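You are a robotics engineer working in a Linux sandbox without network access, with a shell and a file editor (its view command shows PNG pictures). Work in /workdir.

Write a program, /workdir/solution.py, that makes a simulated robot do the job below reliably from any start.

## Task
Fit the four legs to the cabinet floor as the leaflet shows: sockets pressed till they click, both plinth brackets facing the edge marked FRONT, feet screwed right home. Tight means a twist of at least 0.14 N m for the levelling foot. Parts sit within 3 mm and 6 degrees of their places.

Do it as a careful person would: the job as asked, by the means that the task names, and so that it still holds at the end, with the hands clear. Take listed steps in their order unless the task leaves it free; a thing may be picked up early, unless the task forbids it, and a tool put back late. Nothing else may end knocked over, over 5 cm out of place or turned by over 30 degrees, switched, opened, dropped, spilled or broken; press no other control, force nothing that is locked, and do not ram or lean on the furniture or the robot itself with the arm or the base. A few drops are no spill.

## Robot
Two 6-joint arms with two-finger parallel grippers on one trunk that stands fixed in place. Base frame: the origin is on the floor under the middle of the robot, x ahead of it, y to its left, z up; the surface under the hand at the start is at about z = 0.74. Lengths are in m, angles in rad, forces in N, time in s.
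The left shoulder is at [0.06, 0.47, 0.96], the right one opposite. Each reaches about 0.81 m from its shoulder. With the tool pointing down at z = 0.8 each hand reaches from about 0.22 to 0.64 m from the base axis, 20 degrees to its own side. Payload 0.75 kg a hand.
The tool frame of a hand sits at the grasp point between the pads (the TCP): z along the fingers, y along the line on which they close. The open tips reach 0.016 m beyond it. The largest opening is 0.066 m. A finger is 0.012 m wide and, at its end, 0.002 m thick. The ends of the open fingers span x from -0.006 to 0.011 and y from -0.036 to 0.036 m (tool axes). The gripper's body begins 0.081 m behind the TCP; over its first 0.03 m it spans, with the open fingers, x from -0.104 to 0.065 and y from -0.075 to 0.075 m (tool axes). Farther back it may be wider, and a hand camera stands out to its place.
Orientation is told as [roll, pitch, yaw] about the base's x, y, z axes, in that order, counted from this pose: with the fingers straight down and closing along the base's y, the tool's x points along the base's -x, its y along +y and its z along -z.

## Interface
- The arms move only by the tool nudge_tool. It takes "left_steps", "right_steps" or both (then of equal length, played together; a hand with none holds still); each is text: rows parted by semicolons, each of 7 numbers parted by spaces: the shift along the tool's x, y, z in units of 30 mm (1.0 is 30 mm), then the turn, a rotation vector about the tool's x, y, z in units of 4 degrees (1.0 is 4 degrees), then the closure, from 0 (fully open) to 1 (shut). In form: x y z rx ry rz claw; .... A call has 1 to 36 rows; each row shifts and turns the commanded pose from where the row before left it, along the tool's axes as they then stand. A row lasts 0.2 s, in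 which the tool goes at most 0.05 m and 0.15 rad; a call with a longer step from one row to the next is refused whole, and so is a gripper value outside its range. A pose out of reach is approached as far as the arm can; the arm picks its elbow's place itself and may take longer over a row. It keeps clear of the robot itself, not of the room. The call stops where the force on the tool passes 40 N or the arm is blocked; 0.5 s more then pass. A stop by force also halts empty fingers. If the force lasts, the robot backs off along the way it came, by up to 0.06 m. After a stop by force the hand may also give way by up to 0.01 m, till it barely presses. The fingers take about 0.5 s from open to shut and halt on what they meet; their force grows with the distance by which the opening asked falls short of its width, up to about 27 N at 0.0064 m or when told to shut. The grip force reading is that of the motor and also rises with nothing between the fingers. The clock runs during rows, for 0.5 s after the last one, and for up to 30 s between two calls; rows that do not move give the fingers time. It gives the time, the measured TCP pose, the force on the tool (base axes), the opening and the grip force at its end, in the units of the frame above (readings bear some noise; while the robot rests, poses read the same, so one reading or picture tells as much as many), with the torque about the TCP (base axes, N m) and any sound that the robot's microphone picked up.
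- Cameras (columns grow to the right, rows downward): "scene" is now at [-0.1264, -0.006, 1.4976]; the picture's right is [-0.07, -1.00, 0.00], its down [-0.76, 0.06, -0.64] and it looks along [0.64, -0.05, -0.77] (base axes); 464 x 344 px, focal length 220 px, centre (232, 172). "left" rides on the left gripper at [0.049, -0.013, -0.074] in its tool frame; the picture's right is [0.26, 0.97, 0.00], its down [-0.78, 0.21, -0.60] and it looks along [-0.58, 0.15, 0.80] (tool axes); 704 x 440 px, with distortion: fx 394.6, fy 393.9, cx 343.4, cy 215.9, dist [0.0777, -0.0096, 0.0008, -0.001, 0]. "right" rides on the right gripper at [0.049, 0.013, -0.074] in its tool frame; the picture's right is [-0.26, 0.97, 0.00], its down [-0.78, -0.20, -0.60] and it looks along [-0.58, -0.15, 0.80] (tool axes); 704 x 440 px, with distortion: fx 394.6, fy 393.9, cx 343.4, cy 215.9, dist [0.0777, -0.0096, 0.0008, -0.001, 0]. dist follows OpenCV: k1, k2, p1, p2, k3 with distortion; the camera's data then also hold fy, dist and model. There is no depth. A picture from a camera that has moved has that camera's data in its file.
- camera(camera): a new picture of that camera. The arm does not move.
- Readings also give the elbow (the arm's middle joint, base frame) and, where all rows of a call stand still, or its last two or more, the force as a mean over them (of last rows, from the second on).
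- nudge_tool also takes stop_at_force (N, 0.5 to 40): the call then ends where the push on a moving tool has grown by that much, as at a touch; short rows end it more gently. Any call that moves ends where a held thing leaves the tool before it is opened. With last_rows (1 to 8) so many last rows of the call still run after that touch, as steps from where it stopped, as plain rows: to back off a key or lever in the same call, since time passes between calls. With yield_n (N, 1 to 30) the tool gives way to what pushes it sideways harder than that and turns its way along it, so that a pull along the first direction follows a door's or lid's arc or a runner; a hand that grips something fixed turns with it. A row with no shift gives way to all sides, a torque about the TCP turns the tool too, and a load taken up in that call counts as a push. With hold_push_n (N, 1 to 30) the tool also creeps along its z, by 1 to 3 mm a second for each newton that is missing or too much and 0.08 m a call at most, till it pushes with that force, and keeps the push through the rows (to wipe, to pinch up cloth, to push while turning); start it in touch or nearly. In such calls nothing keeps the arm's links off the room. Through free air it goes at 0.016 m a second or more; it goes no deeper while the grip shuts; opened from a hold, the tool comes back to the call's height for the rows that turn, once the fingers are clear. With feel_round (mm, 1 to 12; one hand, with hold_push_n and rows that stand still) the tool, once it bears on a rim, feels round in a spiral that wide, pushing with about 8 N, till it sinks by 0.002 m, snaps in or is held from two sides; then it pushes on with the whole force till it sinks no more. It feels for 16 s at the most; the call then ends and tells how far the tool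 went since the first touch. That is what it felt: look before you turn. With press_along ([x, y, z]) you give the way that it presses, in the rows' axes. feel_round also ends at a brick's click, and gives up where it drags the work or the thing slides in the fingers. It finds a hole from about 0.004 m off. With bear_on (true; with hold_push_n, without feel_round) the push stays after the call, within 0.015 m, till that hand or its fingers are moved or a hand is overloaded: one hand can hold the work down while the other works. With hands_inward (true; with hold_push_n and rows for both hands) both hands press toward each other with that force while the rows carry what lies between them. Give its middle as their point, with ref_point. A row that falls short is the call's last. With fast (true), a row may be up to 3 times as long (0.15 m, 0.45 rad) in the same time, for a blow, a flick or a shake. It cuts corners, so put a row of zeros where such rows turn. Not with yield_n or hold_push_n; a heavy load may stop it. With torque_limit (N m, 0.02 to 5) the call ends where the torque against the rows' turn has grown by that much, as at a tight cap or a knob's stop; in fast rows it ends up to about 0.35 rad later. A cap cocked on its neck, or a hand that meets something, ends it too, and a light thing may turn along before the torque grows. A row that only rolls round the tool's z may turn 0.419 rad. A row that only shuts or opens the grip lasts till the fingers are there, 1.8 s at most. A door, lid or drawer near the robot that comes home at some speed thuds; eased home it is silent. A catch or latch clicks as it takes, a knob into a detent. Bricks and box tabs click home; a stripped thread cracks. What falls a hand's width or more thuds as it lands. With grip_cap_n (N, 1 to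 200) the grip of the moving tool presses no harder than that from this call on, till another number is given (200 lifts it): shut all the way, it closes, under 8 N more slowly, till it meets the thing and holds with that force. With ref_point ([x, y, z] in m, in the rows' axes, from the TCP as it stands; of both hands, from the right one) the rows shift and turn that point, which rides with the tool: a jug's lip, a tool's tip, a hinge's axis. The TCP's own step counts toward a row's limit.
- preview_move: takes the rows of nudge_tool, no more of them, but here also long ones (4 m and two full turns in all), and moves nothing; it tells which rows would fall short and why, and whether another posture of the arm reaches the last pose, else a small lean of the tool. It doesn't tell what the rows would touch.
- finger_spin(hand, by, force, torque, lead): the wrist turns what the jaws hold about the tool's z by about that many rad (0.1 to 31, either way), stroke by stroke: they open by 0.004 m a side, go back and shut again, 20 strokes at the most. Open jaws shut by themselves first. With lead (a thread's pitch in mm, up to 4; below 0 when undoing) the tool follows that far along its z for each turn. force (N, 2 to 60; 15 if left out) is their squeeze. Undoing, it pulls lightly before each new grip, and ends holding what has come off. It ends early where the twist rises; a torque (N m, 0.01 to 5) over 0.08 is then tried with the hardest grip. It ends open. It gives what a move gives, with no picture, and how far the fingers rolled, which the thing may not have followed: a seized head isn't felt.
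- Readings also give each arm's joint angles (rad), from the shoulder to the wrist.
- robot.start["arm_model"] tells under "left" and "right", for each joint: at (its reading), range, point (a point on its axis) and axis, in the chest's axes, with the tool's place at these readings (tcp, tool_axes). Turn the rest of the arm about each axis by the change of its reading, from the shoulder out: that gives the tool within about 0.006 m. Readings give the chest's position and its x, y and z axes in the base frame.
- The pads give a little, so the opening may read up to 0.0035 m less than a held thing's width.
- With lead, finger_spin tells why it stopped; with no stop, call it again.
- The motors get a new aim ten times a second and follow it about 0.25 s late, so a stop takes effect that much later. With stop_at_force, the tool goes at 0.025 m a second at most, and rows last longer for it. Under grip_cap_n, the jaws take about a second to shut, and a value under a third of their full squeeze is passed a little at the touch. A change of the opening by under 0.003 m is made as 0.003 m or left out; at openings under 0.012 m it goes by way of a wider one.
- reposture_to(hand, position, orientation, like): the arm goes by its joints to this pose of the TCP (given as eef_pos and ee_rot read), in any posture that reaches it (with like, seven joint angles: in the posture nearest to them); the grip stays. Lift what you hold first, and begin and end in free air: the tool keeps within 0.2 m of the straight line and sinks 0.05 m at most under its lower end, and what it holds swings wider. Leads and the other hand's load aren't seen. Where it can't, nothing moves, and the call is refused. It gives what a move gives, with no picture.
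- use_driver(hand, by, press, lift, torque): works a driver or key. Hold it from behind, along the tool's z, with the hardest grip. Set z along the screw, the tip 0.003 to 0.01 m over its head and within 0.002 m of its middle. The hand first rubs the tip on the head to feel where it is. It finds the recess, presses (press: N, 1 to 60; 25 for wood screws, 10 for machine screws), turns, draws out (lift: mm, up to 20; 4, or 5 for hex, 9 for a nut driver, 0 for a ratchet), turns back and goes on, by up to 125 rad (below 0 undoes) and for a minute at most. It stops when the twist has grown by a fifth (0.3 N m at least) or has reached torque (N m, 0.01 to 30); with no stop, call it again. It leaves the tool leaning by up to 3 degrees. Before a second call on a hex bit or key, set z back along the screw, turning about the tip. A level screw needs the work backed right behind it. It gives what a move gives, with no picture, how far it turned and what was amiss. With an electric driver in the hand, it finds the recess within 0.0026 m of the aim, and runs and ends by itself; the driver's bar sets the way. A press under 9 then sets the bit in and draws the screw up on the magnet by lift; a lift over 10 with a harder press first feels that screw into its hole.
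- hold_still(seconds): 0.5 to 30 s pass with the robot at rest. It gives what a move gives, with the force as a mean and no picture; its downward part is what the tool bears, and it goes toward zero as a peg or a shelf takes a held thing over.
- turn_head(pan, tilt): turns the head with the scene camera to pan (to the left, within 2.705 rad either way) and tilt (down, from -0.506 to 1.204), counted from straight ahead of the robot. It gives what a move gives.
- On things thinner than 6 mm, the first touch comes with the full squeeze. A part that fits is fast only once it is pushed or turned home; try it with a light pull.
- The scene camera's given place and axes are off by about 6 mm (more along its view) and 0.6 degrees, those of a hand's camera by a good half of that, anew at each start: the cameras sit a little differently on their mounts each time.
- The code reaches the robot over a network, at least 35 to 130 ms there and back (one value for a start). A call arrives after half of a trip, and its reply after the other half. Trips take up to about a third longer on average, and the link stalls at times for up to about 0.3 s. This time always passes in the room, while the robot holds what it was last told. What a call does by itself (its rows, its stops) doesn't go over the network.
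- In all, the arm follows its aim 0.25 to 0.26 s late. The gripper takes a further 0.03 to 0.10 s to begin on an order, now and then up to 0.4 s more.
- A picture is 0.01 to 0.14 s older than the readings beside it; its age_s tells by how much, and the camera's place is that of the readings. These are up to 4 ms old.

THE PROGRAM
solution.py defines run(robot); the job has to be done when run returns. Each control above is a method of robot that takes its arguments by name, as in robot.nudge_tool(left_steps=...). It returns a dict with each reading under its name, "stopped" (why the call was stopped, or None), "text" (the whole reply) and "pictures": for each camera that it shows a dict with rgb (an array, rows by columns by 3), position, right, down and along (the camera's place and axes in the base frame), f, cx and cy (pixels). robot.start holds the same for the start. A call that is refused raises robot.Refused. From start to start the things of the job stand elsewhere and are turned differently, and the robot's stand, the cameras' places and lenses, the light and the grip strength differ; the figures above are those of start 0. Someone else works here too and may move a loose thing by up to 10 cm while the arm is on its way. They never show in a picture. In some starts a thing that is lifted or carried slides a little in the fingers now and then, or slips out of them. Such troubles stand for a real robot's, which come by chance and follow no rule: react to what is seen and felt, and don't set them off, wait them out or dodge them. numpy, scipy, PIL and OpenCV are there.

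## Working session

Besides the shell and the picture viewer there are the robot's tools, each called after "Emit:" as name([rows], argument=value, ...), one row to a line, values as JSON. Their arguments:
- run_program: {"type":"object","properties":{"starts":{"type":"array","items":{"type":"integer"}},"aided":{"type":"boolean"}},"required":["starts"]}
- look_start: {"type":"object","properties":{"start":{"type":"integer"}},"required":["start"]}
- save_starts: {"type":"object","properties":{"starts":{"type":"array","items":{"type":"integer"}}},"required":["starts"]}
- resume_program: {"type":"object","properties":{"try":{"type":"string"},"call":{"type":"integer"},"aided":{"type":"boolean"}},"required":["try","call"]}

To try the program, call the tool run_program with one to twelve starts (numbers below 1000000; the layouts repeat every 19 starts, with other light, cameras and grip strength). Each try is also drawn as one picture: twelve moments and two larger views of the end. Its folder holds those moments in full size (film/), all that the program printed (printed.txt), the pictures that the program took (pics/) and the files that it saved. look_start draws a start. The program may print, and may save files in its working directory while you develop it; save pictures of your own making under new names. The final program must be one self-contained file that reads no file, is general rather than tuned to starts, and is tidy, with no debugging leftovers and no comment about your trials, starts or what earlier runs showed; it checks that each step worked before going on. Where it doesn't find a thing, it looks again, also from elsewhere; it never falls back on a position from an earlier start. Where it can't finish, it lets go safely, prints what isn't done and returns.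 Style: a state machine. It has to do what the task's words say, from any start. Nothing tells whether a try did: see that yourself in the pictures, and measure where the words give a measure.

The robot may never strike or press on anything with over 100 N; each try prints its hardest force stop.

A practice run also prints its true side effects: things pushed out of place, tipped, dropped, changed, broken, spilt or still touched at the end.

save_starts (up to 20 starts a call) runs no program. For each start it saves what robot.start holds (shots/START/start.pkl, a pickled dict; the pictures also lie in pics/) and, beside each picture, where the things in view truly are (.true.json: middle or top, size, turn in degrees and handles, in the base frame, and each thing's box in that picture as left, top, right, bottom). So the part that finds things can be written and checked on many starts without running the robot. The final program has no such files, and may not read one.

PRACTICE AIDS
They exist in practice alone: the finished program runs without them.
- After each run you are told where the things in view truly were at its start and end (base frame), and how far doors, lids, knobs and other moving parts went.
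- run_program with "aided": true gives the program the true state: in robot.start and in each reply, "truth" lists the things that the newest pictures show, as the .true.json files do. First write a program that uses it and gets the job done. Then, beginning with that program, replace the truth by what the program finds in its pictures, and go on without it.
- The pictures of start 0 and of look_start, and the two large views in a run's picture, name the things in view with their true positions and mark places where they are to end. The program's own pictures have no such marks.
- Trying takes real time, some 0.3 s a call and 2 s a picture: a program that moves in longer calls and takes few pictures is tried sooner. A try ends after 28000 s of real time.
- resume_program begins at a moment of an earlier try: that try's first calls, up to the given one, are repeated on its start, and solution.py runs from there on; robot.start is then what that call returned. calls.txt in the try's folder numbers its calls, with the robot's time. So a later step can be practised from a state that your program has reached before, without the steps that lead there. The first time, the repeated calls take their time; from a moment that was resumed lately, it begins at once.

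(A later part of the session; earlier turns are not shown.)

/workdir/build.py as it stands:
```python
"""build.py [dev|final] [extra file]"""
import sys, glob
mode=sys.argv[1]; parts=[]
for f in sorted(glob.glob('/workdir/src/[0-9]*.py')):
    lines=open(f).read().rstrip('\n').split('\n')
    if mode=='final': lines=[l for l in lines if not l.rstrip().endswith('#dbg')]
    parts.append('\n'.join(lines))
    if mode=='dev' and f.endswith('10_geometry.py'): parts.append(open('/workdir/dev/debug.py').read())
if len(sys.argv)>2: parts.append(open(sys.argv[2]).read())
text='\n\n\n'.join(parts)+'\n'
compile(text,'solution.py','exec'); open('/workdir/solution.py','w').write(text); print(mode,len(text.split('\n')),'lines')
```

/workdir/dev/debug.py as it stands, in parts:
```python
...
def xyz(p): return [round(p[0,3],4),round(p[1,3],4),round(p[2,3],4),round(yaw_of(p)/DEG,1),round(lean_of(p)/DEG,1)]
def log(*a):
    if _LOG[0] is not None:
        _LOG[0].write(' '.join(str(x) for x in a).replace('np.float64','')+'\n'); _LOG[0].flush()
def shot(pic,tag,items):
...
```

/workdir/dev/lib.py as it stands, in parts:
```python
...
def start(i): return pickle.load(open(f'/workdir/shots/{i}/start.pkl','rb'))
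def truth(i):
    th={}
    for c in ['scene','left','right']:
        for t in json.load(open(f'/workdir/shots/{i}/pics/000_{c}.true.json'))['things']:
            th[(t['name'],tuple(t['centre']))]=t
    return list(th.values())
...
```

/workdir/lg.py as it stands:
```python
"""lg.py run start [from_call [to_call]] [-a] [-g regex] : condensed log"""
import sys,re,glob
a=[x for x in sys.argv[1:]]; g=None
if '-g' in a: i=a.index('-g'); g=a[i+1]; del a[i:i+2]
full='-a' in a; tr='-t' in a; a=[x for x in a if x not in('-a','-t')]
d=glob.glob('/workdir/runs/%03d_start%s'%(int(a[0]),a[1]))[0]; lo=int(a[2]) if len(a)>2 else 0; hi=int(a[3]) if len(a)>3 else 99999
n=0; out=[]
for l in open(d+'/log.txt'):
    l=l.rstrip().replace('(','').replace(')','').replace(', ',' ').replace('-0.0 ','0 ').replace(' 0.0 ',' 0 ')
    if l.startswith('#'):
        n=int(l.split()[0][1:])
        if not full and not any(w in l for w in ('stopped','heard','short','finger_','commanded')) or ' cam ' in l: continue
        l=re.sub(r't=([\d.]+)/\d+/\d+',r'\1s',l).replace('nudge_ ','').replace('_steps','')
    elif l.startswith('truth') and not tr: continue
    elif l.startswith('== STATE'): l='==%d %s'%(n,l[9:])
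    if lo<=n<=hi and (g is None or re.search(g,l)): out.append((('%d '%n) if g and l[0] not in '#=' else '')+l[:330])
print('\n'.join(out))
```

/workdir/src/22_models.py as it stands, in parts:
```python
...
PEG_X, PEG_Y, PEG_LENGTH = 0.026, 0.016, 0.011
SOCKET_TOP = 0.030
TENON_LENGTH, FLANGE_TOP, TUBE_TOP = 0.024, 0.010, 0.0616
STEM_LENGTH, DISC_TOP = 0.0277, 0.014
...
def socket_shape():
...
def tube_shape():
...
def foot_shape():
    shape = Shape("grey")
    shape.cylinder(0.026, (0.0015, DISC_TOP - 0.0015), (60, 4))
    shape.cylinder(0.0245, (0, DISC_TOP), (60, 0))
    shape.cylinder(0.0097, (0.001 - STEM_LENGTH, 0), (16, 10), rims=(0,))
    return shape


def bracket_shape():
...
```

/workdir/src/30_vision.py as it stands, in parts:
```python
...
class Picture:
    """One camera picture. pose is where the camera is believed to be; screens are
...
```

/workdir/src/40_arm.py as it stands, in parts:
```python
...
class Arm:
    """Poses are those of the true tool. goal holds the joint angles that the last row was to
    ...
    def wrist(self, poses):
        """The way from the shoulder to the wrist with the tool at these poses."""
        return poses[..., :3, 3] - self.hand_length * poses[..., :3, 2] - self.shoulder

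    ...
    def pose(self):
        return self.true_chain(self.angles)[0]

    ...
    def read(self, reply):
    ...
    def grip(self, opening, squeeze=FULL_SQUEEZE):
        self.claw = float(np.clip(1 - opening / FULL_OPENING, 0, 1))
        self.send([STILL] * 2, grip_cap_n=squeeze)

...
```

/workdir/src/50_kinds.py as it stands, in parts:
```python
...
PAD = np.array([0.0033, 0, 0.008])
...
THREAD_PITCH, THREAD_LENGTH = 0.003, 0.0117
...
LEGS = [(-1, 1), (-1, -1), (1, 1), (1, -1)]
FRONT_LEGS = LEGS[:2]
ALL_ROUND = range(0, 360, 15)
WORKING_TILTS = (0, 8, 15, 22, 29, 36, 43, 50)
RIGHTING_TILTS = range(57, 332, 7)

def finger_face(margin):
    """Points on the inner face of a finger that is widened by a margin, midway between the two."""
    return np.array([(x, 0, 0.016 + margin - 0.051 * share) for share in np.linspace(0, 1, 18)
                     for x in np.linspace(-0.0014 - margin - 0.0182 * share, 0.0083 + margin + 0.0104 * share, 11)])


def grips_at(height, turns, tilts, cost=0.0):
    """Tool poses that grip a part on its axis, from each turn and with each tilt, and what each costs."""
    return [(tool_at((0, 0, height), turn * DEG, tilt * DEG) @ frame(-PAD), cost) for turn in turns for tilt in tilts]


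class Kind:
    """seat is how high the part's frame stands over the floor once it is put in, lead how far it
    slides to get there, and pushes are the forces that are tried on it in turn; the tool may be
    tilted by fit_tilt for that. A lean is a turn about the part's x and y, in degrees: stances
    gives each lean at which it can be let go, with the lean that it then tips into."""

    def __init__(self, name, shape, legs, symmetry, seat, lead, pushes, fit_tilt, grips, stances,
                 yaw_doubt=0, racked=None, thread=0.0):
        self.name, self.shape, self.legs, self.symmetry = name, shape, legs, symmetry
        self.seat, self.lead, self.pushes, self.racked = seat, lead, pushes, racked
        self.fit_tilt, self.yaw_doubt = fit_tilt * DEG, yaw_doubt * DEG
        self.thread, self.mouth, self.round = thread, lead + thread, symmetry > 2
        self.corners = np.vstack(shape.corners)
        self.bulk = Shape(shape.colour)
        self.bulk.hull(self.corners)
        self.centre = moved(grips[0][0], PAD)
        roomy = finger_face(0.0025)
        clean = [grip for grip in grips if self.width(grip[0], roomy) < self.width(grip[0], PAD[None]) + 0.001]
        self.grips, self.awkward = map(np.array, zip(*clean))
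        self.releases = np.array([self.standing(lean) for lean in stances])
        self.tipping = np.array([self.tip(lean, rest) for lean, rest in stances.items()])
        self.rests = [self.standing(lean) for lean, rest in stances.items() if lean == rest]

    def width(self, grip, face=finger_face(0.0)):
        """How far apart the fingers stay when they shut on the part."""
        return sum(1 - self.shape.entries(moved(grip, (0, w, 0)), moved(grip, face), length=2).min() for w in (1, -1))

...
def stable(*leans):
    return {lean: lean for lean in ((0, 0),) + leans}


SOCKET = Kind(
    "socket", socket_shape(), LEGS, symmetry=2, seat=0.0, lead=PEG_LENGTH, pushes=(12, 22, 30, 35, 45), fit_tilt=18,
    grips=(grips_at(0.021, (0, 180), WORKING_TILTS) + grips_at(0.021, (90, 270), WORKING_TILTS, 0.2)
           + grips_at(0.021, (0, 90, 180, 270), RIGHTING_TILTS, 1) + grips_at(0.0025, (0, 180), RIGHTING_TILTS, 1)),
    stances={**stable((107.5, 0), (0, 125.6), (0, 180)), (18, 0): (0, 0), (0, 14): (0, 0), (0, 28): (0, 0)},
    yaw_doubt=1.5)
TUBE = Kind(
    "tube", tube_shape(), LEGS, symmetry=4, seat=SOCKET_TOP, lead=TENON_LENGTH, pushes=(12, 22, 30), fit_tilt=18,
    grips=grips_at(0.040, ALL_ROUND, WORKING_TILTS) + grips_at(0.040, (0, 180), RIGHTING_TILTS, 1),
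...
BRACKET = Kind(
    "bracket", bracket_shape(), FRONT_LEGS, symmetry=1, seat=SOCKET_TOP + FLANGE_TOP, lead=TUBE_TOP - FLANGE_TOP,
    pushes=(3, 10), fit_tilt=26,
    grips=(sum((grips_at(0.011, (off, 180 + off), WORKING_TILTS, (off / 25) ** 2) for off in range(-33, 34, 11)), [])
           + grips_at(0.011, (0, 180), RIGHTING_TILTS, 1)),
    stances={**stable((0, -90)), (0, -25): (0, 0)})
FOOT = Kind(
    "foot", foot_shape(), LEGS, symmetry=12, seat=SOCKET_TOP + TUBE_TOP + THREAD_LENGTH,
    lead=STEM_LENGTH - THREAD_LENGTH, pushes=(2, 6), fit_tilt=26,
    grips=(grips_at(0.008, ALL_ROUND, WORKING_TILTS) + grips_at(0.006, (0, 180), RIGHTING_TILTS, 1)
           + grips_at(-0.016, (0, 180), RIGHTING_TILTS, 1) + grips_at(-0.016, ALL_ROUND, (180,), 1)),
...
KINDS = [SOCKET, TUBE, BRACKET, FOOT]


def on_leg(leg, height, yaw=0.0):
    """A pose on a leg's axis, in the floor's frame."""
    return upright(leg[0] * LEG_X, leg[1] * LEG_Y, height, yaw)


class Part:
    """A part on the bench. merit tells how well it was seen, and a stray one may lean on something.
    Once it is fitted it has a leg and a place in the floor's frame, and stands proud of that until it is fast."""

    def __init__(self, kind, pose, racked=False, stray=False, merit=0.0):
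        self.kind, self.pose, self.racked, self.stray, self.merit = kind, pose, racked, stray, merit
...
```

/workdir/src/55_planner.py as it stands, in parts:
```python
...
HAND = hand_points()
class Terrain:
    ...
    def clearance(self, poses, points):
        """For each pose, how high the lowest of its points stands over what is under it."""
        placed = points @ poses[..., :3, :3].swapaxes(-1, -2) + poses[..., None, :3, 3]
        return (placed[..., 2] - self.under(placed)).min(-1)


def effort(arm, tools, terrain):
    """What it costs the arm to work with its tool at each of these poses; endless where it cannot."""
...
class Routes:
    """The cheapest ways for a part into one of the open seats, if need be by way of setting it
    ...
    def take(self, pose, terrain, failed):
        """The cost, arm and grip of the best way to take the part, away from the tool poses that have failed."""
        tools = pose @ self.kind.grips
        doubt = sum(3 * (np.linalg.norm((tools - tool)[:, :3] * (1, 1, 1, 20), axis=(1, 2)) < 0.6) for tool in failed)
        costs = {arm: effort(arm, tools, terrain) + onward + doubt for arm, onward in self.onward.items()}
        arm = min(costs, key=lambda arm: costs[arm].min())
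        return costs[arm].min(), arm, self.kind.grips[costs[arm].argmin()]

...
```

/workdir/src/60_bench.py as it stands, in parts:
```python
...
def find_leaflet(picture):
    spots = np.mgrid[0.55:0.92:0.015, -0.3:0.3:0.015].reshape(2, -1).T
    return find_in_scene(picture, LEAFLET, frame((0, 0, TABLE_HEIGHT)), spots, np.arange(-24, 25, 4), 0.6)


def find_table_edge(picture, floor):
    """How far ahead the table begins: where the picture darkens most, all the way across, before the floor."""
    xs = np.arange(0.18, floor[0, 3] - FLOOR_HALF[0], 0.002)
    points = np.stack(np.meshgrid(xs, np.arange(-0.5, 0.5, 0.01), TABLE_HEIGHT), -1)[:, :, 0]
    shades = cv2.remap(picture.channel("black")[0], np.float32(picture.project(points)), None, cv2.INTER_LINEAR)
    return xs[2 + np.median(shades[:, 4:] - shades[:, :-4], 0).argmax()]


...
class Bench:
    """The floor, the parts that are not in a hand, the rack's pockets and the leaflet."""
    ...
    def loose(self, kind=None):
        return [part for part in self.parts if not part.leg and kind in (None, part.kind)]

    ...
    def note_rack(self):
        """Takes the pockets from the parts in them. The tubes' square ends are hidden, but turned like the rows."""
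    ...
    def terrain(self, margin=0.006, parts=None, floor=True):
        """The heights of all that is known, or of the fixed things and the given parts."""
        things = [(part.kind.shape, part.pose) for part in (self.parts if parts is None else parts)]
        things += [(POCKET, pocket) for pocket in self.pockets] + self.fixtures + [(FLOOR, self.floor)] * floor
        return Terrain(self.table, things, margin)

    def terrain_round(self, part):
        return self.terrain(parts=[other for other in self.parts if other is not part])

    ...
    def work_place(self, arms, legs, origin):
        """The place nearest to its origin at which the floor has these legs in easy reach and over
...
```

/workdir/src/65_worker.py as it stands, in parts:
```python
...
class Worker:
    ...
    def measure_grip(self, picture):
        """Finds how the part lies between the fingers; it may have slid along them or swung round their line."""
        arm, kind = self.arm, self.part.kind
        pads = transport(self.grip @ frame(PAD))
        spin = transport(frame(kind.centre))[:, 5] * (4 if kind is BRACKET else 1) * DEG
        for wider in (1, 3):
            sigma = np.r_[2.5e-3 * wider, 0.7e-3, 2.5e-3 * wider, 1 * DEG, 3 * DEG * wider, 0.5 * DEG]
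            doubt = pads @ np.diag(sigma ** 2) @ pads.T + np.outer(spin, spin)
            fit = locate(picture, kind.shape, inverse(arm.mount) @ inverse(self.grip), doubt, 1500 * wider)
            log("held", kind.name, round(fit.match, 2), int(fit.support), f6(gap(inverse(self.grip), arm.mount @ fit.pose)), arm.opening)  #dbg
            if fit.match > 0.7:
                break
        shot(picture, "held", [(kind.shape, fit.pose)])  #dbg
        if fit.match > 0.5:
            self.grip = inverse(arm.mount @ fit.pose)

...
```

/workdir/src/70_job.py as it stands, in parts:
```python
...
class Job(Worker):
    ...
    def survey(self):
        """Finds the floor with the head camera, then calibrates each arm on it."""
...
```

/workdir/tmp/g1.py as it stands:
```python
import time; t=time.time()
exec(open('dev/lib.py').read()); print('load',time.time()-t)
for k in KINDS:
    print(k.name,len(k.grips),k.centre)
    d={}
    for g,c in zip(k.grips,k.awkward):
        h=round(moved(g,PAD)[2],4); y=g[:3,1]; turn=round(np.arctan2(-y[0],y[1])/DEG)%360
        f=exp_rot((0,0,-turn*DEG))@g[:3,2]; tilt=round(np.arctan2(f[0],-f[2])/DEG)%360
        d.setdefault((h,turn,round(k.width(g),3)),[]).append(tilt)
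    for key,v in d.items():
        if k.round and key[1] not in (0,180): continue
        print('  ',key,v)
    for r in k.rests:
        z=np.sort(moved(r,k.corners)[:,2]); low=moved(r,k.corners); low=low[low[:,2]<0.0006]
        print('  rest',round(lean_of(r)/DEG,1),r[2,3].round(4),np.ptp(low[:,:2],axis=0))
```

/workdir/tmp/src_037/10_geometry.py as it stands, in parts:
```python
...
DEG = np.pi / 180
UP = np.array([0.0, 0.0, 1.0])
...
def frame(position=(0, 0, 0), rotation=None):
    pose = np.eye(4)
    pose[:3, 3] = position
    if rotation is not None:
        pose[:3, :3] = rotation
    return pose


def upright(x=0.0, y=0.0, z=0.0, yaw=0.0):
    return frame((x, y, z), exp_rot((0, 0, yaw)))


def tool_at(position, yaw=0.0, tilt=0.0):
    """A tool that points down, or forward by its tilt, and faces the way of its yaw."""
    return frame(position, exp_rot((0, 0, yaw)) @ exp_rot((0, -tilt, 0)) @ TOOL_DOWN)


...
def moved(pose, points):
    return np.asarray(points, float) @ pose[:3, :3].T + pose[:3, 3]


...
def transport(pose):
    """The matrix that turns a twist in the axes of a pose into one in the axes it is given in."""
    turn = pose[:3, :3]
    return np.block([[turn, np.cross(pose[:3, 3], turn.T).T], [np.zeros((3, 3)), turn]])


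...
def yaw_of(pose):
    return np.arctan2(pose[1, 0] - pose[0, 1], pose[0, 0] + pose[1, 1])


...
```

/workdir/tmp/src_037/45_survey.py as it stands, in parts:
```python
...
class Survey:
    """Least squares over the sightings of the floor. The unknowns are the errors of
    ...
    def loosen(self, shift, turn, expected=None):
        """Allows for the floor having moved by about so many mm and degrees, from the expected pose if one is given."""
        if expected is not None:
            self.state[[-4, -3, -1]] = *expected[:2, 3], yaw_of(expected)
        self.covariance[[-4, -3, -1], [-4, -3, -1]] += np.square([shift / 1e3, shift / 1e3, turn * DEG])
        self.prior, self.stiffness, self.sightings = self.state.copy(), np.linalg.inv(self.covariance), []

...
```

```bash
cd /workdir; cat > tmp/t8.py <<'E'
exec(open('dev/lib.py').read())
import types
NM={'socket':'leg socket','tube':'leg tube','foot':'levelling foot','bracket':'plinth bracket'}
Z={'socket':0.751,'tube':0.770,'foot':0.774,'bracket':0.74}
def setup(s):
    r=types.SimpleNamespace(start=start(s)); arms=[Arm(r,'left'),Arm(r,'right')]; T=truth(s)
    tp=lambda t,z: upright(*t['centre'][:2],z,(t['yaw']+90)*DEG)
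    F=tp([t for t in T if t['name']=='cabinet floor'][0],0.758)
    pic=Picture(r.start['pictures']['scene']); e=find_table_edge(pic,F); lf=find_leaflet(pic)
    b=Bench(Survey(arms,F),lf,e)
    b.known=[Part(k,tp(t,Z[k.name]),k.racked is not None) for k in KINDS for t in T if t['name']==NM[k.name]]; b.note_rack()
    for p in b.loose(BRACKET): p.pose=p.pose@frame((0.009,0,0))
    return arms,b,F,lf
if __name__=='__main__':
  for s in range(19):
    arms,b,F,lf=setup(s); b.known=[p for p in b.known if p.kind is not SOCKET]
    W=b.work_place(arms,LEGS,F); b.survey.loosen(0,0,W)
    R=Routes(arms,b.terrain(),b.edge,BRACKET,W,FRONT_LEGS,False); out=[]
    while b.loose(BRACKET):
        ws=[(*R.take(p.pose,b.terrain_round(p),[]),p) for p in b.loose(BRACKET)]
        c,arm,g,p=min(ws,key=lambda w:w[0]); b.known.remove(p); t=p.pose@g
        out.append('(%.3f %6.3f y%4d) c%5.1f tilt %2d str %.3f'%(*p.pose[:2,3],yaw_of(p.pose)/DEG,c,np.arccos(-g[2,2])/DEG,np.linalg.norm(arm.wrist(t))/arm.span))
    print('%2d'%s,'leaf',np.array(xyz(lf))[[0,1,3]].round(2),*out)
E
python3 tmp/t8.py
```

```text
 0 leaf [ 0.69 -0.01 -1.3 ] (0.640  0.233 y  29) c  4.7 tilt 14 str 0.963 (0.723  0.292 y -68) c  inf tilt  0 str 1.134
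 1 leaf [ 0.78  0.08 -6.1 ] (0.703  0.385 y -14) c  5.5 tilt 21 str 0.948 (0.678  0.279 y  16) c  5.9 tilt 21 str 0.954
 2 leaf [ 0.81 -0.03 -4.3 ] (0.701  0.355 y -32) c  6.1 tilt 21 str 0.954 (0.700  0.239 y  24) c 18.0 tilt 43 str 0.943
 3 leaf [0.85 0.05 9.3 ] (0.706  0.367 y -51) c  7.7 tilt 21 str 0.965 (0.695  0.286 y  32) c 12.8 tilt 29 str 0.950
 4 leaf [ 0.76  0.   -3.2 ] (0.710  0.362 y -33) c  7.5 tilt 21 str 0.964 (0.691  0.273 y  11) c  8.6 tilt 21 str 0.969
 5 leaf [ 0.75 -0.11  3.5 ] (0.619  0.213 y  41) c  4.5 tilt 14 str 0.957 (0.674  0.301 y -29) c  5.1 tilt 14 str 0.968
 6 leaf [ 0.8   0.08 -7.8 ] (0.685  0.390 y -50) c  5.0 tilt 14 str 0.962 (0.677  0.238 y   2) c  7.5 tilt 21 str 0.965
 7 leaf [  0.79  -0.09 -12.4 ] (0.677  0.288 y -21) c  5.2 tilt 21 str 0.940 (0.752  0.264 y  14) c  inf tilt  0 str 1.196
 8 leaf [ 0.72  0.01 -5.5 ] (0.615  0.205 y   3) c  3.2 tilt 14 str 0.935 (0.730  0.273 y -31) c 14.5 tilt 36 str 0.957
 9 leaf [ 0.8  -0.04  2.1 ] (0.739  0.373 y -29) c 13.9 tilt 36 str 0.941 (0.715  0.282 y  26) c 17.6 tilt 43 str 0.942
10 leaf [ 0.77  0.06 -0.6 ] (0.698  0.251 y  24) c 15.3 tilt 29 str 0.966 (0.762  0.350 y -12) c 19.3 tilt 43 str 0.950
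11 leaf [ 0.79 -0.05  6.  ] (0.709  0.348 y -35) c  8.7 tilt 21 str 0.968 (0.692  0.275 y  21) c 12.4 tilt 29 str 0.952Traceback (most recent call last):
  File "/workdir/tmp/t8.py", line 23, in <module>
    print('%2d'%s,'leaf',np.array(xyz(lf))[[0,1,3]].round(2),*out)
                                  ~~~^^^^
  File "<string>", line 6, in xyz
TypeError: 'NoneType' object is not subscriptable
```

```bash
cd /workdir; cat > tmp/t9.py <<'E'
__name__='x'
exec(open('tmp/t8.py').read())
for s,pose in ((7,upright(0.752,0.264,0.74,14*DEG)),(0,upright(0.723,0.292,0.74,-68*DEG))):
    arms,b,F,lf=setup(s); b.known=[]; arm=arms[0]; T=b.terrain()
    print(s,arm.span,arm.shoulder)
    for turn in (-44,-33,-22,-11,0,11,22,33,44):
        row=[]
        for tilt in (29,36,43,47,50):
            g=tool_at((0,0,0.011),turn*DEG,tilt*DEG)@frame(-PAD); t=pose@g
            row.append('s%.3f c%4.1f w%4.1f e%4.1f'%(np.linalg.norm(arm.wrist(t)+0.015*UP)/arm.span,1e3*T.clearance(t,HAND),1e3*BRACKET.width(g,finger_face(0.0025)),effort(arm,t[None],T)[0]))
        print('%4d'%turn,' | '.join(row))
E
python3 tmp/t9.py; python3 lg.py 37 26 -g 'chosen bracket|close_on' | head -30
```

```text
7 0.6059455718664882 [0.06   0.4697 0.9599]
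 -44 s1.035 c 1.6 w60.3 e inf | s1.002 c 1.6 w60.4 e inf | s0.972 c 1.7 w60.4 e inf | s0.956 c 1.9 w60.2 e14.7 | s0.946 c 2.0 w60.2 e13.2
 -33 s1.030 c 1.6 w57.7 e inf | s0.995 c 1.6 w57.9 e inf | s0.964 c 1.7 w58.1 e15.3 | s0.948 c 1.9 w58.1 e10.8 | s0.937 c 2.0 w58.4 e10.7
 -22 s1.032 c 1.6 w42.0 e inf | s0.998 c 1.6 w53.7 e inf | s0.967 c 1.7 w54.8 e17.6 | s0.951 c 1.9 w54.9 e12.1 | s0.941 c 2.0 w54.9 e11.5
 -11 s1.041 c 1.6 w41.9 e inf | s1.009 c 1.6 w41.9 e inf | s0.980 c 1.7 w41.9 e inf | s0.966 c 1.9 w49.7 e inf | s0.956 c 2.0 w50.2 e18.3
   0 s1.056 c 1.6 w42.0 e inf | s1.027 c 1.6 w42.0 e inf | s1.002 c 1.7 w42.0 e inf | s0.990 c 1.9 w42.0 e inf | s0.982 c 2.0 w42.0 e inf
  11 s1.076 c 1.6 w41.9 e inf | s1.053 c 1.6 w41.9 e inf | s1.033 c 1.7 w41.9 e inf | s1.023 c 1.6 w49.7 e inf | s1.017 c-4.0 w50.2 e inf
  22 s1.101 c 1.6 w42.0 e inf | s1.084 c 1.6 w53.7 e inf | s1.069 c 1.7 w54.8 e inf | s1.063 c 1.9 w54.9 e inf | s1.058 c 2.0 w54.9 e inf
  33 s1.129 c 1.6 w57.7 e inf | s1.118 c 1.6 w57.9 e inf | s1.110 c 1.7 w58.1 e inf | s1.107 c 1.9 w58.1 e inf | s1.105 c 2.0 w58.4 e inf
  44 s1.159 c 1.6 w60.3 e inf | s1.155 c 1.6 w60.4 e inf | s1.154 c 1.7 w60.4 e inf | s1.153 c 1.9 w60.2 e inf | s1.154 c 2.0 w60.2 e inf
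0 0.605822621595496 [0.0601 0.4698 0.96  ]
 -44 s1.164 c 1.6 w60.3 e inf | s1.174 c 1.6 w60.4 e inf | s1.185 c 1.7 w60.4 e inf | s1.191 c 1.9 w60.2 e inf | s1.196 c 2.0 w60.2 e inf
 -33 s1.133 c 1.6 w57.7 e inf | s1.137 c 1.6 w57.9 e inf | s1.142 c 1.7 w58.1 e inf | s1.145 c 1.9 w58.1 e inf | s1.148 c 2.0 w58.4 e inf
 -22 s1.102 c 1.6 w42.0 e inf | s1.099 c 1.6 w53.7 e inf | s1.098 c 1.7 w54.8 e inf | s1.098 c 1.9 w54.9 e inf | s1.099 c 2.0 w54.9 e inf
 -11 s1.072 c 1.6 w41.9 e inf | s1.062 c 1.6 w41.9 e inf | s1.055 c 1.7 w41.9 e inf | s1.052 c 1.9 w49.7 e inf | s1.050 c 2.0 w50.2 e inf
   0 s1.044 c 1.6 w42.0 e inf | s1.027 c 1.6 w42.0 e inf | s1.013 c 1.7 w42.0 e inf | s1.007 c 1.9 w42.0 e inf | s1.003 c 2.0 w42.0 e inf
  11 s1.019 c 1.6 w41.9 e inf | s0.996 c 1.6 w41.9 e inf | s0.976 c 1.7 w41.9 e inf | s0.967 c 1.9 w49.7 e inf | s0.961 c 2.0 w50.2 e21.6
  22 s0.998 c 1.6 w42.0 e inf | s0.970 c 1.6 w53.7 e13.5 | s0.946 c 1.7 w54.8 e 7.0 | s0.933 c 1.9 w54.9 e 7.4 | s0.925 c 2.0 w54.9 e 8.7
  33 s0.983 c 1.6 w57.7 e inf | s0.951 c 1.6 w57.9 e 5.0 | s0.923 c 1.7 w58.1 e 5.9 | s0.908 c 1.9 w58.1 e 7.8 | s0.899 c 2.0 w58.4 e inf
  44 s0.974 c 1.6 w60.3 e inf | s0.939 c 1.6 w60.4 e 4.2 | s0.909 c 1.7 w60.4 e 6.0 | s0.893 c 1.9 w60.2 e 8.4 | s0.883 c 2.0 w60.2 e inf
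75 close_on [-0.3 -0.4 -0.4 -0.2 -0.1 -0.2]
105 close_on [-1.3 0.9 0.3 0 -0.2 -0.0]
123 close_on [-1.8 0.3 -1.2 -0.2 -0.4 -0.1]
156 close_on [-0.8 0.3 -0.5 0 0 -0.2]
164 close_on [-0.5 -0.2 0.5 0.2 -0.3 -0.0]
176 close_on [-0.9 0.1 -0.2 -0.1 0.1 0.0]
203 close_on [0 0.7 0.1 -0.1 0 -0.5]
222 close_on [-0.2 -0.1 -0.6 0 -0.2 0.1]
247 close_on [-0.6 0.6 0.4 0.1 0.1 0.1]
275 close_on [-0.1 0.4 0.7 0 0.3 -0.1]
300 close_on [-0.9 0.4 -1.2 0 -0.3 0.1]
318 close_on [-0.8 0.4 -2.1 -0.1 -0.3 0.3]
346 close_on [-0.4 -0.8 0.5 0.1 -0.2 0.3]
366 close_on [-0.8 0.3 -0.8 -0.2 -0.2 0.1]
456 chosen bracket left 4.1 [0.6709 0.2964 0.7393 -19.7 0.0] tilt 15
462 close_on [-0.9 -0.2 0.6 0.1 -0.3 0.2]
482 chosen bracket left 19.1 [0.7456 0.2742 0.7393 14.6 0.0] tilt 43
490 close_on [-3.8 -0.5 -1.3 0.2 -0.4 -0.2]
502 chosen bracket right 0.2 [0.3241 -0.0336 0.7571 28.8 0.0] tilt 0
510 close_on [-0.7 0.2 -0.6 -0.1 -0.2 -0.2]
535 close_on [-1.2 0.2 0.1 -0.2 -0.2 -0.1]
560 close_on [-0.5 -0.8 0.9 0 -0.1 0.2]
570 close_on [-0.7 -0.1 0.2 -0.1 -0.1 0.0]
620 close_on [-0.4 -0.2 -0.2 -0.1 0.2 0.0]
643 close_on [-1.7 0.5 -0.3 -0.1 0 0.0]
652 close_on [-1.0 0.7 -0.8 0 -0.2 0.0]
661 close_on [-1.2 1.5 0.4 -0.1 -0.1 -0.2]
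672 close_on [-1.2 -0.1 -1.0 0 -0.3 0.0]
727 close_on [-1.7 -0.1 -1.2 -0.1 -0.3 -0.0]
746 close_on [0.3 -0.3 0.7 0 -0.1 -0.2]
```

```bash
cd /workdir; cat > tmp/t9.py <<'E'
__name__='x'
exec(open('tmp/t8.py').read())
P=[]
for s in range(19):
    for t in truth(s):
        if t['name']=='plinth bracket':
            d=np.array(t['centre'][:2])-(0.06,0.47); P.append((round(np.hypot(*d),3),round(t['yaw']+90-np.arctan2(d[1],d[0])/DEG),s))
print(sorted(P)[::-1])
arms,b,F,lf=setup(7); b.known=[]; arm=arms[0]; T=b.terrain()
base=BRACKET.grips
plate=lambda turns: np.array([tool_at((-0.030,0,0.011),turn*DEG,tilt*DEG)@frame(-PAD) for turn in turns for tilt in WORKING_TILTS])
for name,G in (('ring',base),('+plate0',np.concatenate([base,plate([0])])),('+plate12',np.concatenate([base,plate([0,12,-12])]))):
    print(name); 
    for rel in range(0,91,15):
        rs=[r for r in np.arange(0.6,0.8,0.004) if effort(arm,upright(0.06+r*np.cos(-0.27),0.47+r*np.sin(-0.27),0.74,-0.27+rel*DEG)@frame((0.009,0,0))@G,T).min()<np.inf]
        print('  ',rel,round(max(rs),3),end='')
    print()
E
python3 tmp/t9.py; grep -h "chosen bracket left" runs/037_start*/log.txt | sed 's/np.float64//g' | awk '$4>8' | head -20; python3 - <<'E'
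import json
for s in (7,):
    print([t for t in json.load(open(f'/workdir/shots/{s}/pics/000_scene.true.json'))['things'] if 'bracket' in t['name']])
E
```

```text
[(np.float64(0.714), 32, 7), (np.float64(0.703), -2, 10), (np.float64(0.702), 18, 12), (np.float64(0.693), 27, 18), (np.float64(0.689), -15, 8), (np.float64(0.682), -54, 0), (np.float64(0.68), 36, 17), (np.float64(0.677), -22, 9), (np.float64(0.675), 44, 9), (np.float64(0.674), 44, 2), (np.float64(0.668), 43, 10), (np.float64(0.668), -36, 12), (np.float64(0.655), 49, 3), (np.float64(0.655), 39, 11), (np.float64(0.653), 80, 15), (np.float64(0.653), 29, 4), (np.float64(0.653), -25, 11), (np.float64(0.651), 23, 6), (np.float64(0.65), -24, 4), (np.float64(0.647), -42, 3), (np.float64(0.645), -34, 16), (np.float64(0.642), -22, 2), (np.float64(0.639), 34, 1), (np.float64(0.639), 28, 16), (np.float64(0.639), -8, 1), (np.float64(0.637), -55, 14), (np.float64(0.635), -5, 7), (np.float64(0.63), 40, 13), (np.float64(0.628), -14, 13), (np.float64(0.628), -14, 5), (np.float64(0.623), -43, 6), (np.float64(0.621), 53, 0), (np.float64(0.617), 25, 14), (np.float64(0.616), -21, 17), (np.float64(0.611), 66, 5), (np.float64(0.607), 29, 8), (np.float64(0.597), -6, 18), (np.float64(0.585), -39, 15)]
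ring
   0 0.724   15 0.72   30 0.708   45 0.688   60 0.664   75 0.64   90 0.624
+plate0
   0 0.756   15 0.748   30 0.724   45 0.688   60 0.664   75 0.64   90 0.624
+plate12
   0 0.756   15 0.756   30 0.744   45 0.716   60 0.676   75 0.64   90 0.624
chosen bracket left 9.7 [(0.6765), (0.2365), (0.7402), (2.4), (0.0)] tilt 29
chosen bracket left 19.1 [(0.7456), (0.2742), (0.7393), (14.6), (0.0)] tilt 43
chosen bracket left 14.0 [(0.7216), (0.2776), (0.7408), (25.9), (0.0)] tilt 36
chosen bracket left 12.9 [(0.7447), (0.3695), (0.7409), (-30.6), (0.0)] tilt 36
chosen bracket left 18.9 [(0.7386), (0.2866), (0.7409), (37.0), (0.0)] tilt 43
chosen bracket left 17.9 [(0.7415), (0.2995), (0.741), (34.7), (0.0)] tilt 43
chosen bracket left 12.2 [(0.7214), (0.2996), (0.741), (0.2), (0.0)] tilt 36
chosen bracket left 10.8 [(0.6977), (0.271), (0.741), (20.5), (0.0)] tilt 29
chosen bracket left 10.1 [(0.7161), (0.3435), (0.741), (-35.0), (0.0)] tilt 29
chosen bracket left 11.5 [(0.7125), (0.2948), (0.7404), (-50.2), (0.0)] tilt 29
chosen bracket left 16.9 [(0.7054), (0.1723), (0.7404), (-7.1), (0.0)] tilt 43
chosen bracket left 9.6 [(0.6942), (0.3889), (0.7398), (-61.3), (0.0)] tilt 22
chosen bracket left 14.7 [(0.6662), (0.2368), (0.7403), (59.8), (0.0)] tilt 36
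chosen bracket left 12.8 [(0.668), (0.2416), (0.7402), (55.1), (0.0)] tilt 29
chosen bracket left 12.3 [(0.6704), (0.2443), (0.7402), (53.0), (0.0)] tilt 29
chosen bracket left 9.2 [(0.6966), (0.3426), (0.7404), (-45.2), (0.0)] tilt 22
chosen bracket left 13.2 [(0.7217), (0.2761), (0.7406), (19.8), (0.0)] tilt 36
[{'name': 'plinth bracket', 'centre': [0.743, 0.262, 0.748], 'size': [0.048, 0.047, 0.016], 'yaw': -75.0, 'tilt': 0, 'foot_top_z': [0.74, 0.756]}, {'name': 'plinth bracket', 'centre': [0.669, 0.291, 0.748], 'size': [0.048, 0.047, 0.016], 'yaw': -111.0, 'tilt': 0, 'foot_top_z': [0.74, 0.756]}]
```

```bash
cd /workdir; cat > tmp/t9.py <<'E'
__name__='x'
exec(open('tmp/t8.py').read())
arms,b,F,lf=setup(7); b.known=[]; arm=arms[0]; T=b.terrain()
base=BRACKET.grips
at=lambda c,turns,tilts=WORKING_TILTS: np.array([tool_at(c,turn*DEG,tilt*DEG)@frame(-PAD) for turn in turns for tilt in tilts])
def clean(G): return np.array([g for g in G if BRACKET.width(g,finger_face(0.0025))<BRACKET.width(g,PAD[None])+0.001])
horn=np.concatenate([at((-0.009,-0.015,0.011),[90]),at((-0.009,0.015,0.011),[-90])])
print([round(BRACKET.width(g),4) for g in horn],[round(BRACKET.width(g,PAD[None]),4) for g in horn],len(clean(horn)))
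fwd=np.concatenate([clean(at((0.002*np.cos(t*DEG),0.002*np.sin(t*DEG),0.012),[t])) for t in (-33,-28,-22,22,28,33)]); print(len(fwd))
for name,G in (('ring',base),('+plate0+horn',np.concatenate([base,at((-0.03,0,0.011),[0]),horn])),('+fwd',np.concatenate([base,at((-0.03,0,0.011),[0]),horn,fwd])),
   ('+-12',np.concatenate([base,at((-0.03,0,0.011),[0,12,-12]),at((-0.009,-0.015,0.011),[90,78,102]),at((-0.009,0.015,0.011),[-90,-78,-102])]))):
    print(name); 
    for rel in range(0,181,10):
        rs=[r for r in np.arange(0.6,0.8,0.004) if effort(arm,upright(0.06+r*np.cos(-0.27),0.47+r*np.sin(-0.27),0.74,-0.27+rel*DEG)@frame((0.009,0,0))@G,T).min()<np.inf]
        print(' %d:%.3f'%(rel,max(rs)),end='')
    print()
E
python3 tmp/t9.py
```

```text
[np.float64(0.047), np.float64(0.0468), np.float64(0.0468), np.float64(0.0469), np.float64(0.0469), np.float64(0.0469), np.float64(0.0468), np.float64(0.0469), np.float64(0.047), np.float64(0.0468), np.float64(0.0468), np.float64(0.0469), np.float64(0.0469), np.float64(0.0469), np.float64(0.0468), np.float64(0.0469)] [np.float64(0.0468), np.float64(0.0468), np.float64(0.0469), np.float64(0.0469), np.float64(0.0469), np.float64(0.0469), np.float64(0.047), np.float64(0.047), np.float64(0.0468), np.float64(0.0468), np.float64(0.0469), np.float64(0.0469), np.float64(0.0469), np.float64(0.0469), np.float64(0.047), np.float64(0.047)] 16
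32
ring
 0:0.724 10:0.724 20:0.716 30:0.708 40:0.696 50:0.680 60:0.664 70:0.644 80:0.632 90:0.624 100:0.644 110:0.672 120:0.696 130:0.716 140:0.732 150:0.740 160:0.744 170:0.744 180:0.744
+plate0+horn
 0:0.756 10:0.752 20:0.740 30:0.724 40:0.700 50:0.700 60:0.720 70:0.736 80:0.748 90:0.748 100:0.748 110:0.736 120:0.720 130:0.716 140:0.732 150:0.740 160:0.744 170:0.744 180:0.744
+fwd
 0:0.756 10:0.752 20:0.740 30:0.724 40:0.708 50:0.700 60:0.720 70:0.736 80:0.748 90:0.748 100:0.748 110:0.736 120:0.720 130:0.716 140:0.732 150:0.740 160:0.744 170:0.744 180:0.744
+-12
 0:0.756 10:0.756 20:0.752 30:0.744 40:0.728 50:0.720 60:0.736 70:0.748 80:0.748 90:0.748 100:0.748 110:0.748 120:0.736 130:0.724 140:0.732 150:0.740 160:0.744 170:0.744 180:0.744
```

```bash
cd /workdir; python3 - <<'E'
p='src/50_kinds.py'; s=open(p).read()
a=s.index('def grips_at'); b=s.index('class Kind:')
s=s[:a]+'''def hold(spot, width, turns, tilts, cost=0.0):
    """Tool poses that grip a spot of a part, from each turn and with each tilt, with its width and their cost."""
    spot = (0, 0, spot) if np.isscalar(spot) else spot
    return [(tool_at(spot, turn * DEG, tilt * DEG) @ frame(-PAD), width, cost) for turn in turns for tilt in tilts]


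'''+s[b:]
s=s.replace('''        clean = [grip for grip in grips if self.width(grip[0], roomy) < self.width(grip[0], PAD[None]) + 0.001]
''','''        clean = [(grip, cost) for grip, width, cost in holds if self.width(grip, roomy) < width + 0.005]
''').replace("fit_tilt, grips, stances","fit_tilt, holds, stances").replace("moved(grips[0][0], PAD)","moved(holds[0][0], PAD)")
s=s.replace("RIGHTING_TILTS = range","REACHING_TILTS = WORKING_TILTS[4:]\nRIGHTING_TILTS = range")
a=s.index('SOCKET = Kind('); b=s.index('KINDS = [')
s=s[:a]+'''SOCKET = Kind(
    "socket", socket_shape(), LEGS, symmetry=2, seat=0.0, lead=PEG_LENGTH, pushes=(12, 22, 30, 35, 45), fit_tilt=18,
    holds=(hold(0.021, 0.040, (0, 180), WORKING_TILTS)
           + hold(0.021, 0.040, (90, 270), WORKING_TILTS, 0.2)
           + hold(0.021, 0.040, (0, 90, 180, 270), RIGHTING_TILTS, 1)
           + hold(0.0025, 0.056, (0, 180), RIGHTING_TILTS, 1)),
    stances={**stable((107.5, 0), (0, 125.6), (0, 180)), (18, 0): (0, 0), (0, 14): (0, 0), (0, 28): (0, 0)},
    yaw_doubt=1.5)
TUBE = Kind(
    "tube", tube_shape(), LEGS, symmetry=4, seat=SOCKET_TOP, lead=TENON_LENGTH, pushes=(12, 22, 30), fit_tilt=18,
    holds=hold(0.040, 0.032, ALL_ROUND, WORKING_TILTS) + hold(0.040, 0.032, (0, 180), RIGHTING_TILTS, 1),
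    stances=stable((0, 94.5)), yaw_doubt=7, racked=0.030)
BRACKET = Kind(
    "bracket", bracket_shape(), FRONT_LEGS, symmetry=1, seat=SOCKET_TOP + FLANGE_TOP, lead=TUBE_TOP - FLANGE_TOP,
    pushes=(3, 10), fit_tilt=26,
    holds=(hold(0.011, 0.042, (0, 180), WORKING_TILTS)
           + hold(0.011, 0.042, (-11, 11, 169, 191), WORKING_TILTS, 0.3)
           + hold(0.011, 0.042, (-22, 22, 158, 202), WORKING_TILTS, 1.5)
           + hold(0.011, 0.042, (0, 180), RIGHTING_TILTS, 1)
           + hold((-0.030, 0, 0.011), 0.047, (0,), REACHING_TILTS)
           + hold((-0.030, 0, 0.011), 0.047, (-10, 10), REACHING_TILTS, 2)
           + hold((-0.009, -0.015, 0.011), 0.047, (90,), REACHING_TILTS)
           + hold((-0.009, -0.015, 0.011), 0.047, (80, 100), REACHING_TILTS, 2)
           + hold((-0.009, 0.015, 0.011), 0.047, (270,), REACHING_TILTS)
           + hold((-0.009, 0.015, 0.011), 0.047, (260, 280), REACHING_TILTS, 2)),
    stances={**stable((0, -90)), (0, -25): (0, 0)})
FOOT = Kind(
    "foot", foot_shape(), LEGS, symmetry=12, seat=SOCKET_TOP + TUBE_TOP + THREAD_LENGTH,
    lead=STEM_LENGTH - THREAD_LENGTH, pushes=(2, 6), fit_tilt=26,
    holds=(hold(0.008, 0.052, ALL_ROUND, WORKING_TILTS)
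           + hold(0.006, 0.052, (0, 180), RIGHTING_TILTS, 1)
           + hold(-0.016, 0.019, (0, 180), RIGHTING_TILTS, 1)
           + hold(-0.016, 0.019, ALL_ROUND, (180,), 1)),
    stances={**stable((0, 60), (0, 180)), (0, 82): (0, 60)}, racked=0.034, thread=THREAD_LENGTH)
'''+s[b:]
open(p,'w').write(s)
p='src/65_worker.py'; s=open(p).read()
s=s.replace('''        spin = transport(frame(kind.centre))[:, 5] * (4 if kind is BRACKET else 1) * DEG
''','''        spin = transport(frame(moved(self.grip, PAD)))[:, 5] * (4 if kind is BRACKET else 1) * DEG
''').replace("pads.T + np.outer(spin, spin)","pads.T + np.outer(spin, spin) * wider")
open(p,'w').write(s)
E
sed -i 's/np.array(xyz(lf))\[\[0,1,3\]\].round(2),//; s/c%5.1f tilt/%s c%5.1f tilt/; s/,c,np.arccos(-g/,moved(g,PAD)[:2].round(3),c,np.arccos(-g/' tmp/t8.py; python3 tmp/t8.py; python3 tmp/g1.py | grep -A26 ^bracket | sed 's/np.float64//g'
```

```text
 0 leaf (0.640  0.233 y  29) [0. 0.] c  5.4 tilt 14 str 0.963 (0.723  0.292 y -68) [-0.009 -0.015] c 15.3 tilt 36 str 0.936
 1 leaf (0.703  0.385 y -14) [0. 0.] c  5.5 tilt 21 str 0.948 (0.678  0.279 y  16) [0. 0.] c  6.0 tilt 21 str 0.954
 2 leaf (0.701  0.355 y -32) [0. 0.] c  6.2 tilt 21 str 0.954 (0.700  0.239 y  24) [-0.03  0.  ] c 15.7 tilt 29 str 0.963
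 3 leaf (0.706  0.367 y -51) [0. 0.] c  8.5 tilt 21 str 0.965 (0.695  0.286 y  32) [-0.009  0.015] c 12.1 tilt 29 str 0.950
 4 leaf (0.710  0.362 y -33) [0. 0.] c  7.7 tilt 21 str 0.967 (0.691  0.273 y  11) [0. 0.] c  9.3 tilt 21 str 0.969
 5 leaf (0.674  0.301 y -29) [0. 0.] c  5.1 tilt 21 str 0.932 (0.619  0.213 y  41) [0. 0.] c  5.2 tilt 14 str 0.957
 6 leaf (0.685  0.390 y -50) [0. 0.] c  5.7 tilt 21 str 0.937 (0.677  0.238 y   2) [0. 0.] c  7.9 tilt 21 str 0.968
 7 leaf (0.677  0.288 y -21) [0. 0.] c  5.2 tilt 21 str 0.940 (0.752  0.264 y  14) [-0.03  0.  ] c 20.6 tilt 43 str 0.946
 8 leaf (0.615  0.205 y   3) [0. 0.] c  3.3 tilt 14 str 0.935 (0.730  0.273 y -31) [-0.03  0.  ] c 10.4 tilt 29 str 0.950
 9 leaf (0.739  0.373 y -29) [-0.03  0.  ] c 11.2 tilt 29 str 0.940 (0.715  0.282 y  26) [-0.03  0.  ] c 15.0 tilt 29 str 0.962
10 leaf (0.762  0.350 y -12) [-0.03  0.  ] c 14.0 tilt 36 str 0.931 (0.698  0.251 y  24) [-0.03  0.  ] c 14.3 tilt 29 str 0.951
11 leaf (0.709  0.348 y -35) [0. 0.] c  9.4 tilt 21 str 0.968 (0.692  0.275 y  21) [-0.03  0.  ] c 12.1 tilt 29 str 0.936
12 leaf (0.713  0.296 y -50) [-0.03  0.  ] c 10.5 tilt 29 str 0.951 (0.706  0.173 y  -7) [-0.03  0.  ] c 12.5 tilt 36 str 0.944
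13 leaf (0.677  0.314 y -28) [0. 0.] c  5.1 tilt 21 str 0.932 (0.655  0.241 y  18) [0. 0.] c  5.8 tilt 21 str 0.945
14 leaf (0.653  0.271 y   6) [0. 0.] c  3.8 tilt 14 str 0.951 (0.697  0.390 y -60) [0. 0.] c  7.8 tilt 21 str 0.958
15 leaf (0.640  0.348 y -50) [0. 0.] c  2.0 tilt  7 str 0.945 (0.670  0.233 y  58) [-0.009  0.015] c 10.1 tilt 29 str 0.895
16 leaf (0.669  0.251 y   8) [0. 0.] c  5.9 tilt 21 str 0.951 (0.699  0.339 y -45) [0. 0.] c  7.2 tilt 21 str 0.965
17 leaf (0.680  0.400 y -26) [0. 0.] c  3.6 tilt 14 str 0.952 (0.720  0.280 y  20) [-0.03  0.  ] c 14.1 tilt 29 str 0.956
18 leaf (0.663  0.412 y -11) [0. 0.] c  2.4 tilt  7 str 0.957 (0.729  0.259 y   9) [-0.03  0.  ] c 14.7 tilt 36 str 0.945
bracket 160 [0.    0.    0.011]
   ((0.011), 0, (0.042)) [0, 8, 15, 22, 29, 36, 43, 50, 155, 162, 169, 176, 183, 190, 197, 204, 211, 218, 225, 232, 239, 246, 253, 260, 267, 274, 281, 288, 295, 302, 309, 316, 323, 330]
   ((0.011), 180, (0.042)) [0, 8, 15, 22, 29, 36, 43, 50, 57, 64, 71, 78, 85, 92, 99, 106, 113, 120, 127, 134, 141, 148, 155, 162, 169, 176, 183, 190, 197, 204, 211, 218, 323, 330]
   ((0.011), 349, (0.042)) [0, 8, 15, 22, 29, 36, 43]
   ((0.011), 11, (0.042)) [0, 8, 15, 22, 29, 36, 43]
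   ((0.011), 169, (0.042)) [0, 8, 15, 22, 29, 36, 43, 50]
   ((0.011), 191, (0.042)) [0, 8, 15, 22, 29, 36, 43, 50]
   ((0.011), 338, (0.042)) [0, 8, 15, 22, 29]
   ((0.011), 22, (0.042)) [0, 8, 15, 22, 29]
   ((0.011), 158, (0.042)) [0, 8, 15, 22, 29, 36, 43, 50]
   ((0.011), 202, (0.042)) [0, 8, 15, 22, 29, 36, 43, 50]
   ((0.011), 0, (0.048)) [29, 36, 43, 50]
   ((0.011), 350, (0.048)) [29, 36, 43, 50]
   ((0.011), 10, (0.048)) [29, 36, 43, 50]
   ((0.011), 90, (0.047)) [29, 36, 43, 50]
   ((0.011), 80, (0.048)) [29, 36, 43]
   ((0.011), 80, (0.049)) [50]
   ((0.011), 100, (0.048)) [29, 36, 50]
   ((0.011), 100, (0.047)) [43]
   ((0.011), 270, (0.047)) [29, 36, 43, 50]
   ((0.011), 260, (0.048)) [29, 36, 50]
   ((0.011), 260, (0.047)) [43]
   ((0.011), 280, (0.048)) [29, 36, 43]
   ((0.011), 280, (0.049)) [50]
  rest 0.0 0.0 [0.047  0.0476]
  rest 90.0 0.0324 [0.015  0.0476]
foot 348 [0.    0.    0.008]
```

```bash
cd /workdir; python3 build.py dev
```

```text
dev 2192 lines
```

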